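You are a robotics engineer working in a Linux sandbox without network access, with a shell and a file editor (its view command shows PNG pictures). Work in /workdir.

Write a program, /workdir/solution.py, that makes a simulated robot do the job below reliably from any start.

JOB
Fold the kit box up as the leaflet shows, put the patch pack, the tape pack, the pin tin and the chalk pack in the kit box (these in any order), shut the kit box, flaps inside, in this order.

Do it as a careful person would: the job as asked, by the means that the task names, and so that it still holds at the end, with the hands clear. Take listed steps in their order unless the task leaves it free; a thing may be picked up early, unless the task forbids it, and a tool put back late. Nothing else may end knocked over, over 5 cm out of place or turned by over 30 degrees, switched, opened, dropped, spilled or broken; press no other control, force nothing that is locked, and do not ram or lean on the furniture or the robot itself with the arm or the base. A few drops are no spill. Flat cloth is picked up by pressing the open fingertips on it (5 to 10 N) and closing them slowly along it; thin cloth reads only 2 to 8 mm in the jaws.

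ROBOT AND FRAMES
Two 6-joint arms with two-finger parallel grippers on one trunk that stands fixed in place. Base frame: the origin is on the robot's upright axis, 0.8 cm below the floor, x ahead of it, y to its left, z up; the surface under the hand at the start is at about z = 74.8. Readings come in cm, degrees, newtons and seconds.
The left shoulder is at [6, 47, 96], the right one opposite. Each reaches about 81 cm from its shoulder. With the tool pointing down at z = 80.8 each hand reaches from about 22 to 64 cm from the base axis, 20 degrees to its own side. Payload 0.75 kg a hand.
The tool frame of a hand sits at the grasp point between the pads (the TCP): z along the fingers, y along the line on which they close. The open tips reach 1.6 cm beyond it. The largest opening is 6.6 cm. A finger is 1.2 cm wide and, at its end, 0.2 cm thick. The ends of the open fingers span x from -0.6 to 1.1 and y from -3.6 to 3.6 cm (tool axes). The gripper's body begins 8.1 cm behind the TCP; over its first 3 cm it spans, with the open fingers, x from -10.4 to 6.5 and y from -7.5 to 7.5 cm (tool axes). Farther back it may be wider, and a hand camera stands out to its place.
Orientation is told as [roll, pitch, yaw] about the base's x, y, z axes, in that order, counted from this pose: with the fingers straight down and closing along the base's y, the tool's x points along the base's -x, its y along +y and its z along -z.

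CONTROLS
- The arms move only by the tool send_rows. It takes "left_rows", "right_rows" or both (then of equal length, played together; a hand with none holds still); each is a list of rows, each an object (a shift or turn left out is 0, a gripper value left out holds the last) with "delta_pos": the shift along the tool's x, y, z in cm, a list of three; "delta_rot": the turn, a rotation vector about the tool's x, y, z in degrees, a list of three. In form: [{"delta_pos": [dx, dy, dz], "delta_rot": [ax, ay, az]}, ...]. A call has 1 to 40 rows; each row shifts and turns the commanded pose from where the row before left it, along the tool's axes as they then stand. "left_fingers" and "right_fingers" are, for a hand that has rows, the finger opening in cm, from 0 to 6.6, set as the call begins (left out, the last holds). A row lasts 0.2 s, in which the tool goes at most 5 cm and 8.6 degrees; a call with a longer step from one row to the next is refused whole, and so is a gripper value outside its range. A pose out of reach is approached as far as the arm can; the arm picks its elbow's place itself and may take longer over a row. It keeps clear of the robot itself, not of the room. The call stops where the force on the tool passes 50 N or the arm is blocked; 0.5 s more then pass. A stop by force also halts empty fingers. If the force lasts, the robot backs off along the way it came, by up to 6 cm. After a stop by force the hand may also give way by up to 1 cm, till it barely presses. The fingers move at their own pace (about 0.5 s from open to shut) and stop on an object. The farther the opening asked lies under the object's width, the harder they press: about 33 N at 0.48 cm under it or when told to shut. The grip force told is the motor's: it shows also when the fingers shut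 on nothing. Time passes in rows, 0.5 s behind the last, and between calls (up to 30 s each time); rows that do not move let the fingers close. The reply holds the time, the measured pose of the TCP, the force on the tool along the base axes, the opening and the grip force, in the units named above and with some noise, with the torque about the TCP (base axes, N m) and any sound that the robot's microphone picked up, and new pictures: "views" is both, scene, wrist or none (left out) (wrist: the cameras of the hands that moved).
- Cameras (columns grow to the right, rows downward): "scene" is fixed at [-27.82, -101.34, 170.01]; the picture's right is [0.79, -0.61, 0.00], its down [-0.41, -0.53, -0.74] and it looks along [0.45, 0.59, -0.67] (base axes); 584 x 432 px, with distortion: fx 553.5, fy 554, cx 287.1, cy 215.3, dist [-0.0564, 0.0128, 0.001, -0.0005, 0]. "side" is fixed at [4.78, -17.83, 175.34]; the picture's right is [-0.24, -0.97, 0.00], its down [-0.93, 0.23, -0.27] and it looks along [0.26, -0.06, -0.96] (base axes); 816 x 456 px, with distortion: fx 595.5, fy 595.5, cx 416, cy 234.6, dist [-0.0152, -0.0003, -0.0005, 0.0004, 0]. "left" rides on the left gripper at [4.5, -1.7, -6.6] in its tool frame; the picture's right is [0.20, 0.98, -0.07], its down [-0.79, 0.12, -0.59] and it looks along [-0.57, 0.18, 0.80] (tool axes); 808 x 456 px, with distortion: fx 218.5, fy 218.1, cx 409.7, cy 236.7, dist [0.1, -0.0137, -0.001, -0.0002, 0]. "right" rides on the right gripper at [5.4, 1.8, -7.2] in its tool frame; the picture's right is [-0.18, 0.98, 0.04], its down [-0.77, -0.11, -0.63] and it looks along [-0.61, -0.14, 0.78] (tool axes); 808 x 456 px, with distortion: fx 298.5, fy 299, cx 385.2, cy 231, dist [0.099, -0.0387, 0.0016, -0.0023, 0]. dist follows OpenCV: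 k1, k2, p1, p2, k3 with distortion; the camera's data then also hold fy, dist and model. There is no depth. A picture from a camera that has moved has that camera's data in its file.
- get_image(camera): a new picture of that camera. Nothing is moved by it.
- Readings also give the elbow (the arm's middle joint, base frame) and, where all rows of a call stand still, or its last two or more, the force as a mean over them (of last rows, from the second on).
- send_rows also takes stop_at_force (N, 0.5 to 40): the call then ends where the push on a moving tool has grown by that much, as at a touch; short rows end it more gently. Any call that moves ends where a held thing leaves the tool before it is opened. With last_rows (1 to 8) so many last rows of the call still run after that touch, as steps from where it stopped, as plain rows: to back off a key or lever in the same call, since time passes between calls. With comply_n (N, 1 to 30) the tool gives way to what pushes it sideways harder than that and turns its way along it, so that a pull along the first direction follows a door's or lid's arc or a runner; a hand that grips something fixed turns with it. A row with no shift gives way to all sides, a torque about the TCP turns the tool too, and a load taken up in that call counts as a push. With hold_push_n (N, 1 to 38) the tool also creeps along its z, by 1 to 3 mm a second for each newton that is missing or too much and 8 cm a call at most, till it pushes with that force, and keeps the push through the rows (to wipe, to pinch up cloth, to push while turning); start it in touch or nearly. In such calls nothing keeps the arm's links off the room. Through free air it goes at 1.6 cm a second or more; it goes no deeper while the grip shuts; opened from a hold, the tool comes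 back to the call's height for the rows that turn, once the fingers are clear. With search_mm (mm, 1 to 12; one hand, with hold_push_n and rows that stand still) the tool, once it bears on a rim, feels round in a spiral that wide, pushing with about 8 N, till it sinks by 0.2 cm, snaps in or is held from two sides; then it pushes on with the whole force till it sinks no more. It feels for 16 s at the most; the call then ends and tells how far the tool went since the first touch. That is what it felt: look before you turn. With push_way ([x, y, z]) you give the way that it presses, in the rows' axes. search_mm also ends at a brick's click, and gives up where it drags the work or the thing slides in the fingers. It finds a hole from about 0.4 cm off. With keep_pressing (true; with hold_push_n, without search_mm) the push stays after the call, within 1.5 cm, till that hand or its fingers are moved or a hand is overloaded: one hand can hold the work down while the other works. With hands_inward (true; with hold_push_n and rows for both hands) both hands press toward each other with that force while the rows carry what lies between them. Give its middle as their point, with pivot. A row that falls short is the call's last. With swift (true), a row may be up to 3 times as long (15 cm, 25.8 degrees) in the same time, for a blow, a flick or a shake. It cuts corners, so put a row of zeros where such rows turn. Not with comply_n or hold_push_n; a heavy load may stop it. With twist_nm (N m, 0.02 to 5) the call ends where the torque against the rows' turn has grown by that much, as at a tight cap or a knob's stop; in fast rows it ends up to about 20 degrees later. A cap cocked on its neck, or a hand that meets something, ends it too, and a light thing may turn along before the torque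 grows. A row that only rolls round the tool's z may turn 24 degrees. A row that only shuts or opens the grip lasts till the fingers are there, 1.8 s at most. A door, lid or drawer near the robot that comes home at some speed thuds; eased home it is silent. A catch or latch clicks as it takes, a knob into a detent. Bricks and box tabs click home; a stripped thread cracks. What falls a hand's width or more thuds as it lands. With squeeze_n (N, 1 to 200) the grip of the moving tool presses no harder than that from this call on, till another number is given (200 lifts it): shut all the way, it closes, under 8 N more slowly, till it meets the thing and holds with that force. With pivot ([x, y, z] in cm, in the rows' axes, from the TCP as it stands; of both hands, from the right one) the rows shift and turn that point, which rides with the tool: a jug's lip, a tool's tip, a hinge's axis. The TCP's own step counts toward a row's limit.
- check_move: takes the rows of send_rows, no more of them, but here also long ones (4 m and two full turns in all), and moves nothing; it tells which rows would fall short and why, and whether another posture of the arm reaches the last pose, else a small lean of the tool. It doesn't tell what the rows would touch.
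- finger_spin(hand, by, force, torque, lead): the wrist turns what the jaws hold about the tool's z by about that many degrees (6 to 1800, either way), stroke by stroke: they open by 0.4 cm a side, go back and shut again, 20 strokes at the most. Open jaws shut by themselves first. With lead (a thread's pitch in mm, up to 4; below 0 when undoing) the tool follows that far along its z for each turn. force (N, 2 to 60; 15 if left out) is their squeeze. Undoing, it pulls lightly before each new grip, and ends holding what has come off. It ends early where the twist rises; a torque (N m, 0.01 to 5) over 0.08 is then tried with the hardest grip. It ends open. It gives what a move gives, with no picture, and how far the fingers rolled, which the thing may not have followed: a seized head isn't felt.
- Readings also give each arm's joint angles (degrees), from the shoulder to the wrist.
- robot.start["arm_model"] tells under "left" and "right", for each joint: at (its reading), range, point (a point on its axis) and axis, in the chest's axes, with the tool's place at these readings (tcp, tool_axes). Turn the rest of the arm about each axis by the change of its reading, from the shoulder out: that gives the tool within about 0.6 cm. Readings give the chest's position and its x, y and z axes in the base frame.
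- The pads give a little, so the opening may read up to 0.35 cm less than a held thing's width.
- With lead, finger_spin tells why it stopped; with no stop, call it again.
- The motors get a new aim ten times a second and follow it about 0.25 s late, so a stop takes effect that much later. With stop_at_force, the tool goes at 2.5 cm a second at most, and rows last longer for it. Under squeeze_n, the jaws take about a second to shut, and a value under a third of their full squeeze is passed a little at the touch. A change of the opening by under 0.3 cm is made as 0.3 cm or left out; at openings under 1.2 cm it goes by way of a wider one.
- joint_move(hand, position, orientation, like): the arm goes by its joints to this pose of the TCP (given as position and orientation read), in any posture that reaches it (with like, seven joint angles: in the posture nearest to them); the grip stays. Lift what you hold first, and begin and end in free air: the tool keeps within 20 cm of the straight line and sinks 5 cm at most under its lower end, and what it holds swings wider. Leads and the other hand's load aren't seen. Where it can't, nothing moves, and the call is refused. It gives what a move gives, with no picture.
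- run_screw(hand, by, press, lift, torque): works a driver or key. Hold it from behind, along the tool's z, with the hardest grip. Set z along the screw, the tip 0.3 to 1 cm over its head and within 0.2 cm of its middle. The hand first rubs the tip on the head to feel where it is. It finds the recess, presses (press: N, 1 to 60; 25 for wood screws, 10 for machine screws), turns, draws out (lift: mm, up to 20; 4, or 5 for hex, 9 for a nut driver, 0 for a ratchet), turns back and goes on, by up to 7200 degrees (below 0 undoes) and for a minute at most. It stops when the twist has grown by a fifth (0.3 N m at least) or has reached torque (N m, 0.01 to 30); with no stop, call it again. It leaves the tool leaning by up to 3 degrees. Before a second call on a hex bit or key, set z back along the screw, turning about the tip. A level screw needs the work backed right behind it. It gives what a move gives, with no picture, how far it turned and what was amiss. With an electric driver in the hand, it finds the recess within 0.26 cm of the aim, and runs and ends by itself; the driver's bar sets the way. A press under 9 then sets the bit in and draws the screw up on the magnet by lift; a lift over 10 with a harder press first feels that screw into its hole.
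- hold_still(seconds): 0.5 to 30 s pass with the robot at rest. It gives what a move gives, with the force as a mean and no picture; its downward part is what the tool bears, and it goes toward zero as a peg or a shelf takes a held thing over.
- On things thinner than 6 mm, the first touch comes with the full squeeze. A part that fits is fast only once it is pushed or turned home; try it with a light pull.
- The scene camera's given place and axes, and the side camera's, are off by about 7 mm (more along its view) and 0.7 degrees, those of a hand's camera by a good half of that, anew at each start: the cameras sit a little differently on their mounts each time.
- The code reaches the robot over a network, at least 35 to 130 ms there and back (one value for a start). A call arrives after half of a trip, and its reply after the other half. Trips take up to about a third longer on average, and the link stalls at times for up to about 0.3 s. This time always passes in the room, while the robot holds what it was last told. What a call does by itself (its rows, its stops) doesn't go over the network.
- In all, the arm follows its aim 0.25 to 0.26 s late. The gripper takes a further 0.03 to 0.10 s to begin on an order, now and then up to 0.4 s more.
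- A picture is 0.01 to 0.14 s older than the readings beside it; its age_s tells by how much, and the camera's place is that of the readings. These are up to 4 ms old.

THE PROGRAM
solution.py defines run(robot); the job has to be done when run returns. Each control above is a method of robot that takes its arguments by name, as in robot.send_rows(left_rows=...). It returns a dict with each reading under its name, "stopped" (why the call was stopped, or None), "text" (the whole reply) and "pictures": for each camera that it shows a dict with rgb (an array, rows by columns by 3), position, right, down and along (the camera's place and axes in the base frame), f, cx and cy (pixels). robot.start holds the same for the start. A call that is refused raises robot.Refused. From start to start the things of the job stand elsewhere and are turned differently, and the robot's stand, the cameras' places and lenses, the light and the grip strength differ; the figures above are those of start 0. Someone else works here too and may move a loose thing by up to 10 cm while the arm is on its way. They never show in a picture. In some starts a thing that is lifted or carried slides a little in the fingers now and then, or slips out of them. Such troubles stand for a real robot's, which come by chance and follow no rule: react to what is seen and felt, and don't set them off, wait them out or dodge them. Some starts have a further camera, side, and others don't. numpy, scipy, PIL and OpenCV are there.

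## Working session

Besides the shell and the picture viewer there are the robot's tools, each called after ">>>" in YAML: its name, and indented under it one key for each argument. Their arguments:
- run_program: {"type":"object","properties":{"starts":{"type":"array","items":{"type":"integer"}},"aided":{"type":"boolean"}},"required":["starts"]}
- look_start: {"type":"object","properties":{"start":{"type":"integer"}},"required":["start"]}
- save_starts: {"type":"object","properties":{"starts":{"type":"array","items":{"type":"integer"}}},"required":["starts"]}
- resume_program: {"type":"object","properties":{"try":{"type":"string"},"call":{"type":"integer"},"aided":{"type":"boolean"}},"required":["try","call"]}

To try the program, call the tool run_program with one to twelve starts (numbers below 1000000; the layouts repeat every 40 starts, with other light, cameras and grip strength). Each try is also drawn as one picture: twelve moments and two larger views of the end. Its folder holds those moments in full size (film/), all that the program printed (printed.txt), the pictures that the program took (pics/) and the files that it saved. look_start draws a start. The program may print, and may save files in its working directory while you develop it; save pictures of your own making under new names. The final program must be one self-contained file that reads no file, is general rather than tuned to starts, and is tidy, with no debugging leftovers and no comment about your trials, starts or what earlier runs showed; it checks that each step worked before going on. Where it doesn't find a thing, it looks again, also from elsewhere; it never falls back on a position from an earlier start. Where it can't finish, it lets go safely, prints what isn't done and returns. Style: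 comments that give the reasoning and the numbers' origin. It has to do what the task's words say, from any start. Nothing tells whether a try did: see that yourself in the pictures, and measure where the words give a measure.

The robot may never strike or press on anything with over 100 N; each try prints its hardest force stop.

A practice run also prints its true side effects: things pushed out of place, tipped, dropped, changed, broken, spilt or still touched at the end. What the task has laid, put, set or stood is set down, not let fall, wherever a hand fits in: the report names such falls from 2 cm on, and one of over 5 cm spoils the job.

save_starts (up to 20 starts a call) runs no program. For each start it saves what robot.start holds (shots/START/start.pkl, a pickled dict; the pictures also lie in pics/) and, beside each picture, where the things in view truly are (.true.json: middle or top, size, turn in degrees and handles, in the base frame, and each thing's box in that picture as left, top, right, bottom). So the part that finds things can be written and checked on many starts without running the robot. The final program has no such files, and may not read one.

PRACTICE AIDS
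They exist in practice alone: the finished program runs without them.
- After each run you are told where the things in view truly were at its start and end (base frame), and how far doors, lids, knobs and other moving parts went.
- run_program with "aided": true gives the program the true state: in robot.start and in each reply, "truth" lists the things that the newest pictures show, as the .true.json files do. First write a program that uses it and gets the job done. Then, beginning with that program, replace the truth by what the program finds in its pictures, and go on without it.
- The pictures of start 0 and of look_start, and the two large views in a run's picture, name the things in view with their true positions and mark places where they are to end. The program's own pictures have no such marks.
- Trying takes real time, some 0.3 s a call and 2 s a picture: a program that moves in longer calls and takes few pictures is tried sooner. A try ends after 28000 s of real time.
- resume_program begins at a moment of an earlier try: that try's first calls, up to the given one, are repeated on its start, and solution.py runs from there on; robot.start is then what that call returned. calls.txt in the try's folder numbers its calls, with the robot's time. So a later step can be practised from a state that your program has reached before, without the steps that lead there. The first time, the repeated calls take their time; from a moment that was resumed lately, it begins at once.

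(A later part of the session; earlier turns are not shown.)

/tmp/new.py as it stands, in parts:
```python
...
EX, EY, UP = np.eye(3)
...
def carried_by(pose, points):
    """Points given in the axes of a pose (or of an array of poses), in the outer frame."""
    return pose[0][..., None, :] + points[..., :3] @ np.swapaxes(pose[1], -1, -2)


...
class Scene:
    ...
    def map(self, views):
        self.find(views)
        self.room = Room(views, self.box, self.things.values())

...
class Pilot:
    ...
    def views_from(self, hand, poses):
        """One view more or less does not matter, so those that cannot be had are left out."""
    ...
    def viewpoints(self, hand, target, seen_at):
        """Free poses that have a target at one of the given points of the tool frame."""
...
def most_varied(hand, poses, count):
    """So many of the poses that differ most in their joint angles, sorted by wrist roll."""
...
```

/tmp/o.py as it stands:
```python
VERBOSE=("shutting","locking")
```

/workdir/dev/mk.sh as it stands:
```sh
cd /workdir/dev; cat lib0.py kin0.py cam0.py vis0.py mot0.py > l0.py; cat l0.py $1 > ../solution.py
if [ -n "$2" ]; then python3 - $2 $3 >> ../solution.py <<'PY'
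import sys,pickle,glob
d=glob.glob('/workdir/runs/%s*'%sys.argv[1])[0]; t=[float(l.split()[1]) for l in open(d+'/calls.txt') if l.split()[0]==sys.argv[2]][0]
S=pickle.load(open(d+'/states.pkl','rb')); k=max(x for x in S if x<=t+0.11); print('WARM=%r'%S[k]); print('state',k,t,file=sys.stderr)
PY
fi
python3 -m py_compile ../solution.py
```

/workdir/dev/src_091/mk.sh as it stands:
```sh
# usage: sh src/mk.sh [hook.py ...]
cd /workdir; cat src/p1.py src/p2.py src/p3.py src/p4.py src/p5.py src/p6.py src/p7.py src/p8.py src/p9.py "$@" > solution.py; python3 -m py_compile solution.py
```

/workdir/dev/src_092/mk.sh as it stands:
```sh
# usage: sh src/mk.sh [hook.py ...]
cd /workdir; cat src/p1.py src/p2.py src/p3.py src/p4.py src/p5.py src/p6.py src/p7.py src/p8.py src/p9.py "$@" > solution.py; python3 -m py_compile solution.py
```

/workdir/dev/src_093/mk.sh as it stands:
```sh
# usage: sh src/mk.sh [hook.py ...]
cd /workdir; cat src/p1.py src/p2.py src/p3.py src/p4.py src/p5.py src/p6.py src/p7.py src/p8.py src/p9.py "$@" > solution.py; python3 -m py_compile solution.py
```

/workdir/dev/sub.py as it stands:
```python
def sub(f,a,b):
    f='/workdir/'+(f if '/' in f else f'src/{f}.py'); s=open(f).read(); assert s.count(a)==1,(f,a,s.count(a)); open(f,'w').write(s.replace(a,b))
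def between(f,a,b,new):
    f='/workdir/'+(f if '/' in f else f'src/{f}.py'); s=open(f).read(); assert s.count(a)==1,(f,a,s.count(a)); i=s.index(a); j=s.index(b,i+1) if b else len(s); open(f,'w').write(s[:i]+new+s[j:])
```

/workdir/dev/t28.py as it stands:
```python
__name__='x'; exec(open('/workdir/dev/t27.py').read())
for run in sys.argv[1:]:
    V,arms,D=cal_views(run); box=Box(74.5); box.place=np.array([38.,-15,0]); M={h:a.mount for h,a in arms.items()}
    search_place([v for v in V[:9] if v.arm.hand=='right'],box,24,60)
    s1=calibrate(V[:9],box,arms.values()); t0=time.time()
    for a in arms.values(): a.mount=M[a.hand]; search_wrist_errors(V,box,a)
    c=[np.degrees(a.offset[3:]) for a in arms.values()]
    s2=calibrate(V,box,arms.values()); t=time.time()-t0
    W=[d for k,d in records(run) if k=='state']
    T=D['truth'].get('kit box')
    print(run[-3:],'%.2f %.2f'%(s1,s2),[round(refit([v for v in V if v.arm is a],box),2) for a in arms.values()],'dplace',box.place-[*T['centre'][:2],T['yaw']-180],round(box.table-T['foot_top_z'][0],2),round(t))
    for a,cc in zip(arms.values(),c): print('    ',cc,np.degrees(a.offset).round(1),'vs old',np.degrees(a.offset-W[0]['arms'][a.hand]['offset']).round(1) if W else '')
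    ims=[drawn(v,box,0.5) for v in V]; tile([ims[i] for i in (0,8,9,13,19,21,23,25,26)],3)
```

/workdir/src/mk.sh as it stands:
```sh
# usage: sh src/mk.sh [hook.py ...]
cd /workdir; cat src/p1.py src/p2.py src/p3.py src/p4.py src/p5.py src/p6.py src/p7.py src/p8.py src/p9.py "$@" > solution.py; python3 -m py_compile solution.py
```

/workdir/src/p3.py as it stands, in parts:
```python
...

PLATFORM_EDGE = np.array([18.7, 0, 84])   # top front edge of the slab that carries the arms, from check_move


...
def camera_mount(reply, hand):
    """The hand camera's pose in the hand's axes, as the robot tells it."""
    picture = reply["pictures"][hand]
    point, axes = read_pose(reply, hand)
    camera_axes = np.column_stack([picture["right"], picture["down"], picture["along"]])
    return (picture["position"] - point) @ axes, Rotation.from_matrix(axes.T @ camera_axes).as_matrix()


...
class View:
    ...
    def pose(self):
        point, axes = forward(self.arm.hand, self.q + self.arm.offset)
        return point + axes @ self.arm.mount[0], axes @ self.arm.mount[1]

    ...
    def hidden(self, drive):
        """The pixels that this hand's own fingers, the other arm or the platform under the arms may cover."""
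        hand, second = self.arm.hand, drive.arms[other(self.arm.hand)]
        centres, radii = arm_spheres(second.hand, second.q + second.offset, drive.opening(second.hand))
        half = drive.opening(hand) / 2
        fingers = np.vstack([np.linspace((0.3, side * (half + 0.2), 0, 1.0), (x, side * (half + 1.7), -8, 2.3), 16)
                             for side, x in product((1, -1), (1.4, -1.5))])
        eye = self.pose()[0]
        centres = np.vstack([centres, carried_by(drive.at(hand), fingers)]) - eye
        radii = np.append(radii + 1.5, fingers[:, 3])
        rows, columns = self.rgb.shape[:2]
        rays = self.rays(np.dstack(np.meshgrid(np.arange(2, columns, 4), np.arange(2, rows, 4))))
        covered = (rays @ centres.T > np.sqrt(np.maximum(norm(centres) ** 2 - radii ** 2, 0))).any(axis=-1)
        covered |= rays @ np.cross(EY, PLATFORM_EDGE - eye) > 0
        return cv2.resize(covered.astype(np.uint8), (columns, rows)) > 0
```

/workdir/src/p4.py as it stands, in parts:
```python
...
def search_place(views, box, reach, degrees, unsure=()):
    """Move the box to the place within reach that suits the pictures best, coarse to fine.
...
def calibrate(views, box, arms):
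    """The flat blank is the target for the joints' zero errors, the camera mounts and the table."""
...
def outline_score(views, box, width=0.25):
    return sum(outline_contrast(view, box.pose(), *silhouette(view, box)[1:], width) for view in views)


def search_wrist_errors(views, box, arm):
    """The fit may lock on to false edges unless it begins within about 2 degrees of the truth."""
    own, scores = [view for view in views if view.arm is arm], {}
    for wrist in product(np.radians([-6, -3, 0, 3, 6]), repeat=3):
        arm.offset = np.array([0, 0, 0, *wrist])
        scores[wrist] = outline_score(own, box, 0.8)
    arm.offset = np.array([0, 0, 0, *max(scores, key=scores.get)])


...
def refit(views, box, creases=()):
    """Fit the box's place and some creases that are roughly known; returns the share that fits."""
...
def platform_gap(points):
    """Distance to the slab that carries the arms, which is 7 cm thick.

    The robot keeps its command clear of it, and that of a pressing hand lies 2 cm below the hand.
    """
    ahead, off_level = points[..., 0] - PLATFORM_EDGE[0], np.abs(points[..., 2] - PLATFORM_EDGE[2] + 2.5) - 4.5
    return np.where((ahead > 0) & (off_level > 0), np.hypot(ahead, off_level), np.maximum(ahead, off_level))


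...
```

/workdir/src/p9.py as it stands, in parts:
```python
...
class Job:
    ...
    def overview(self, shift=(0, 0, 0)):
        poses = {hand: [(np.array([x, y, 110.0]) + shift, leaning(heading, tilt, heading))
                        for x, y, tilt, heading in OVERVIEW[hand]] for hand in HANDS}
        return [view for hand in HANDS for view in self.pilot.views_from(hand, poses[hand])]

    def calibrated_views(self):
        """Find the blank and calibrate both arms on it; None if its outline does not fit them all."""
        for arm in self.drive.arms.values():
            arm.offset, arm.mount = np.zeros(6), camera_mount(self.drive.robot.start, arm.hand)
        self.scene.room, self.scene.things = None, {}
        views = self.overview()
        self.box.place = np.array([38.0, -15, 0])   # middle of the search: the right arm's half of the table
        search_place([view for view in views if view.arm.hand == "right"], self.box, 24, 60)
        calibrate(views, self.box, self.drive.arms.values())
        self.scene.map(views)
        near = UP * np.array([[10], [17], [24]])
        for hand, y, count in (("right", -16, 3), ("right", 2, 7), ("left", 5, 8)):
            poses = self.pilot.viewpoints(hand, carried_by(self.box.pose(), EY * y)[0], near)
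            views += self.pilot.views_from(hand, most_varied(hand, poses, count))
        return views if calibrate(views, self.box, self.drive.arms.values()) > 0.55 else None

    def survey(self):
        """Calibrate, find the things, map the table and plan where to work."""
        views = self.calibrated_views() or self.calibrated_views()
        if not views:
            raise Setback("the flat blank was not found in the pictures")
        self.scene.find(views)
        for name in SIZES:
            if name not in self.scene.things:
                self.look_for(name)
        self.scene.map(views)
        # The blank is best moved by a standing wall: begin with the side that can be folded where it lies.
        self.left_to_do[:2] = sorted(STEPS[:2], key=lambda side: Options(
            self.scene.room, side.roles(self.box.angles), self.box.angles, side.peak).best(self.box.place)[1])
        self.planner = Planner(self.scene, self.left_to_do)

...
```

View /workdir/pics/m.png

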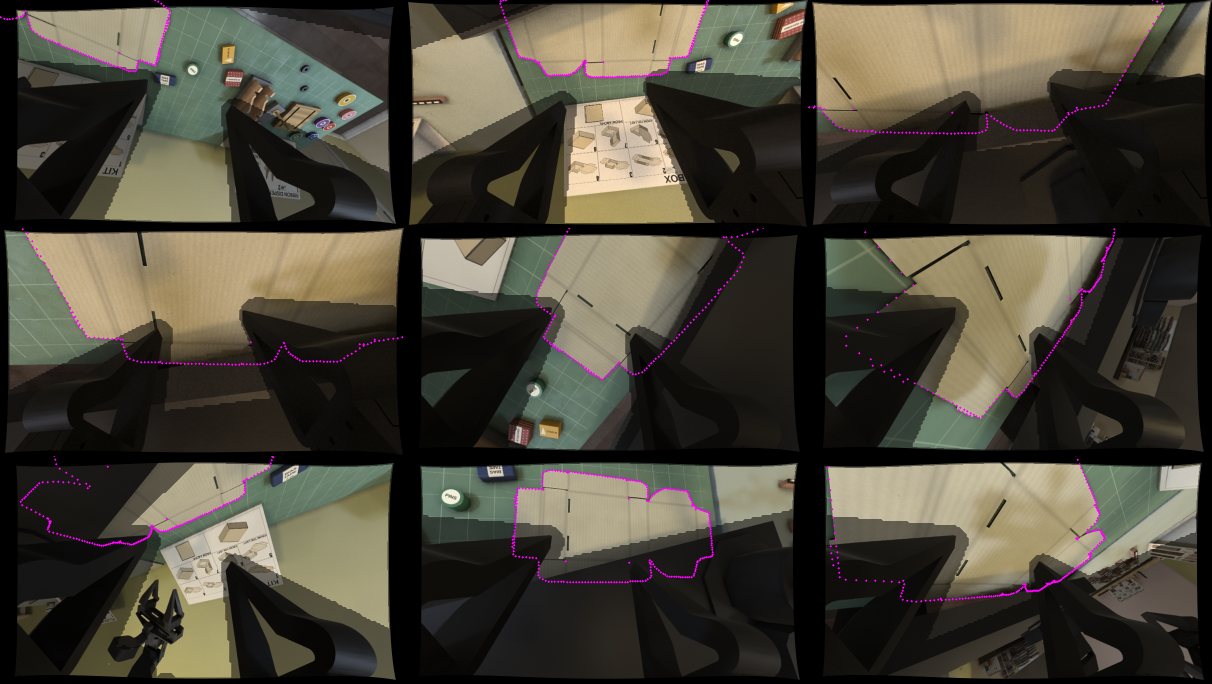

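```bash
cd /workdir; cat > /tmp/e4.py <<'EOF'
exec(open('/workdir/dev/sub.py').read())
sub('p3','''        covered |= rays @ np.cross(EY, PLATFORM_EDGE - eye) > 0
''','''        covered |= (rays @ np.cross(EY, PLATFORM_EDGES - eye).T > 0).any(axis=-1)
''')
sub('p3','''PLATFORM_EDGE = np.array([18.7, 0, 84])   # top front edge of the slab that carries the arms, from check_move
''','''PLATFORM_EDGES = np.array([(18.7, 0, 77), (18.7, 0, 84)])   # front of the slab that carries the arms, from check_move
''')
sub('p4','''which is 7 cm thick.''','''made 2 cm higher.''')
sub('p4','''    ahead, off_level = points[..., 0] - PLATFORM_EDGE[0], np.abs(points[..., 2] - PLATFORM_EDGE[2] + 2.5) - 4.5
''','''    (front, _, bottom), (_, _, top) = PLATFORM_EDGES
    ahead, off_level = points[..., 0] - front, np.maximum(bottom - points[..., 2], points[..., 2] - top - 2)
''')
between('p9','    def calibrated_views(self):','    def survey(self):','''    def calibrated_views(self):
        """Find the blank and calibrate both arms on it; None if its outline does not fit their views."""
        arms = list(self.drive.arms.values())
        mounts = [camera_mount(self.drive.robot.start, arm.hand) for arm in arms]
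        for arm, mount in zip(arms, mounts):
            arm.offset, arm.mount = np.zeros(6), mount
        self.scene.room, self.scene.things = None, {}
        views = self.overview()
        self.box.place = np.array([38.0, -15, 0])   # middle of the search: the right arm's half of the table
        search_place([view for view in views if view.arm.hand == "right"], self.box, 24, 60)
        calibrate(views, self.box, arms)
        self.scene.map(views)
        near = UP * np.array([[10], [17], [24]])
        for hand, y, count in (("right", -16, 3), ("right", 2, 7), ("left", 5, 8)):
            poses = self.pilot.viewpoints(hand, carried_by(self.box.pose(), EY * y)[0], near)
            views += self.pilot.views_from(hand, most_varied(hand, poses, count))
        own_views = [[view for view in views if view.arm is arm] for arm in arms]
        for arm, mount, own in zip(arms, mounts, own_views):
            arm.mount = mount
            search_wrist_errors(own, self.box, arm)
        calibrate(views, self.box, arms)
        return views if min(refit(some, self.box) for some in (*own_views, views)) > 0.45 else None

''')
sub('p4','''    own, scores = [view for view in views if view.arm is arm], {}
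''','''    scores = {}
''')
sub('p4','outline_score(own, box, 0.8)','outline_score(views, box, 0.8)')
EOF
python3 /tmp/e4.py; cat dev/dry.sh; sh src/mk.sh; sh dev/dry.sh 093_start206 093_start204 2>&1 | tail -30
```

```text
# dry runs on one logged run per layout (or those named)
cd /workdir; R="$@"
[ -z "$R" ] && R=$(python3 - <<'P'
import glob,os
D={}
for p in sorted(glob.glob('/workdir/runs/*/log.txt')):
    r=p.split('/')[-2]; s=open(p).read()
    if r>'050' and 'calibrate' in s: D[int(r.split('start')[1])%40]=r
print(*[D[k] for k in sorted(D)])
P
)
echo $R | tr ' ' '\n' | OMP_NUM_THREADS=1 xargs -P 2 -n 1 python3 dev/dry3.py 2>&1
204 t1404 cpu36 <fasi>pi:L3>38,23 ta:L5>34,31 <nesi>M(42,-24,-15) <baea>pa:L5>40,47 M(40,-2,7) <fawi>M(40,2,-7) <thli>M(38,2,15) <tapa>L2 <piti>L2 <papa>L2 <chpa>L5 <wiin>M(36,-12,-30) <thli>
206 t1564 cpu45 <nesi>pa:L10>46,39 ta:R16>36,5 <thin>M(42,-30,-15) <baea>pi:L8>48,55 ta:L10>40,15 ch:L10>46,47 M(36,-10,22) <frea>ta:L54>52,29 M(40,4,15) <newi>M(44,-2,-15) <thli>M(40,2,15) <tapa>L4 <piti>L3 <papa>L2 <chpa>L2 <wiin>M(36,-12,-30) <thli>
```

```bash
cd /workdir; echo 'VERBOSE=("bringing","shutting")' > /tmp/o.py; sh src/mk.sh /tmp/o.py dev/hook.py; rm -f runs/0[0-8]*/pics/*.png; df -h /workdir | tail -1
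```

```text
/dev/vda        252G   12G   71G  14% /
```

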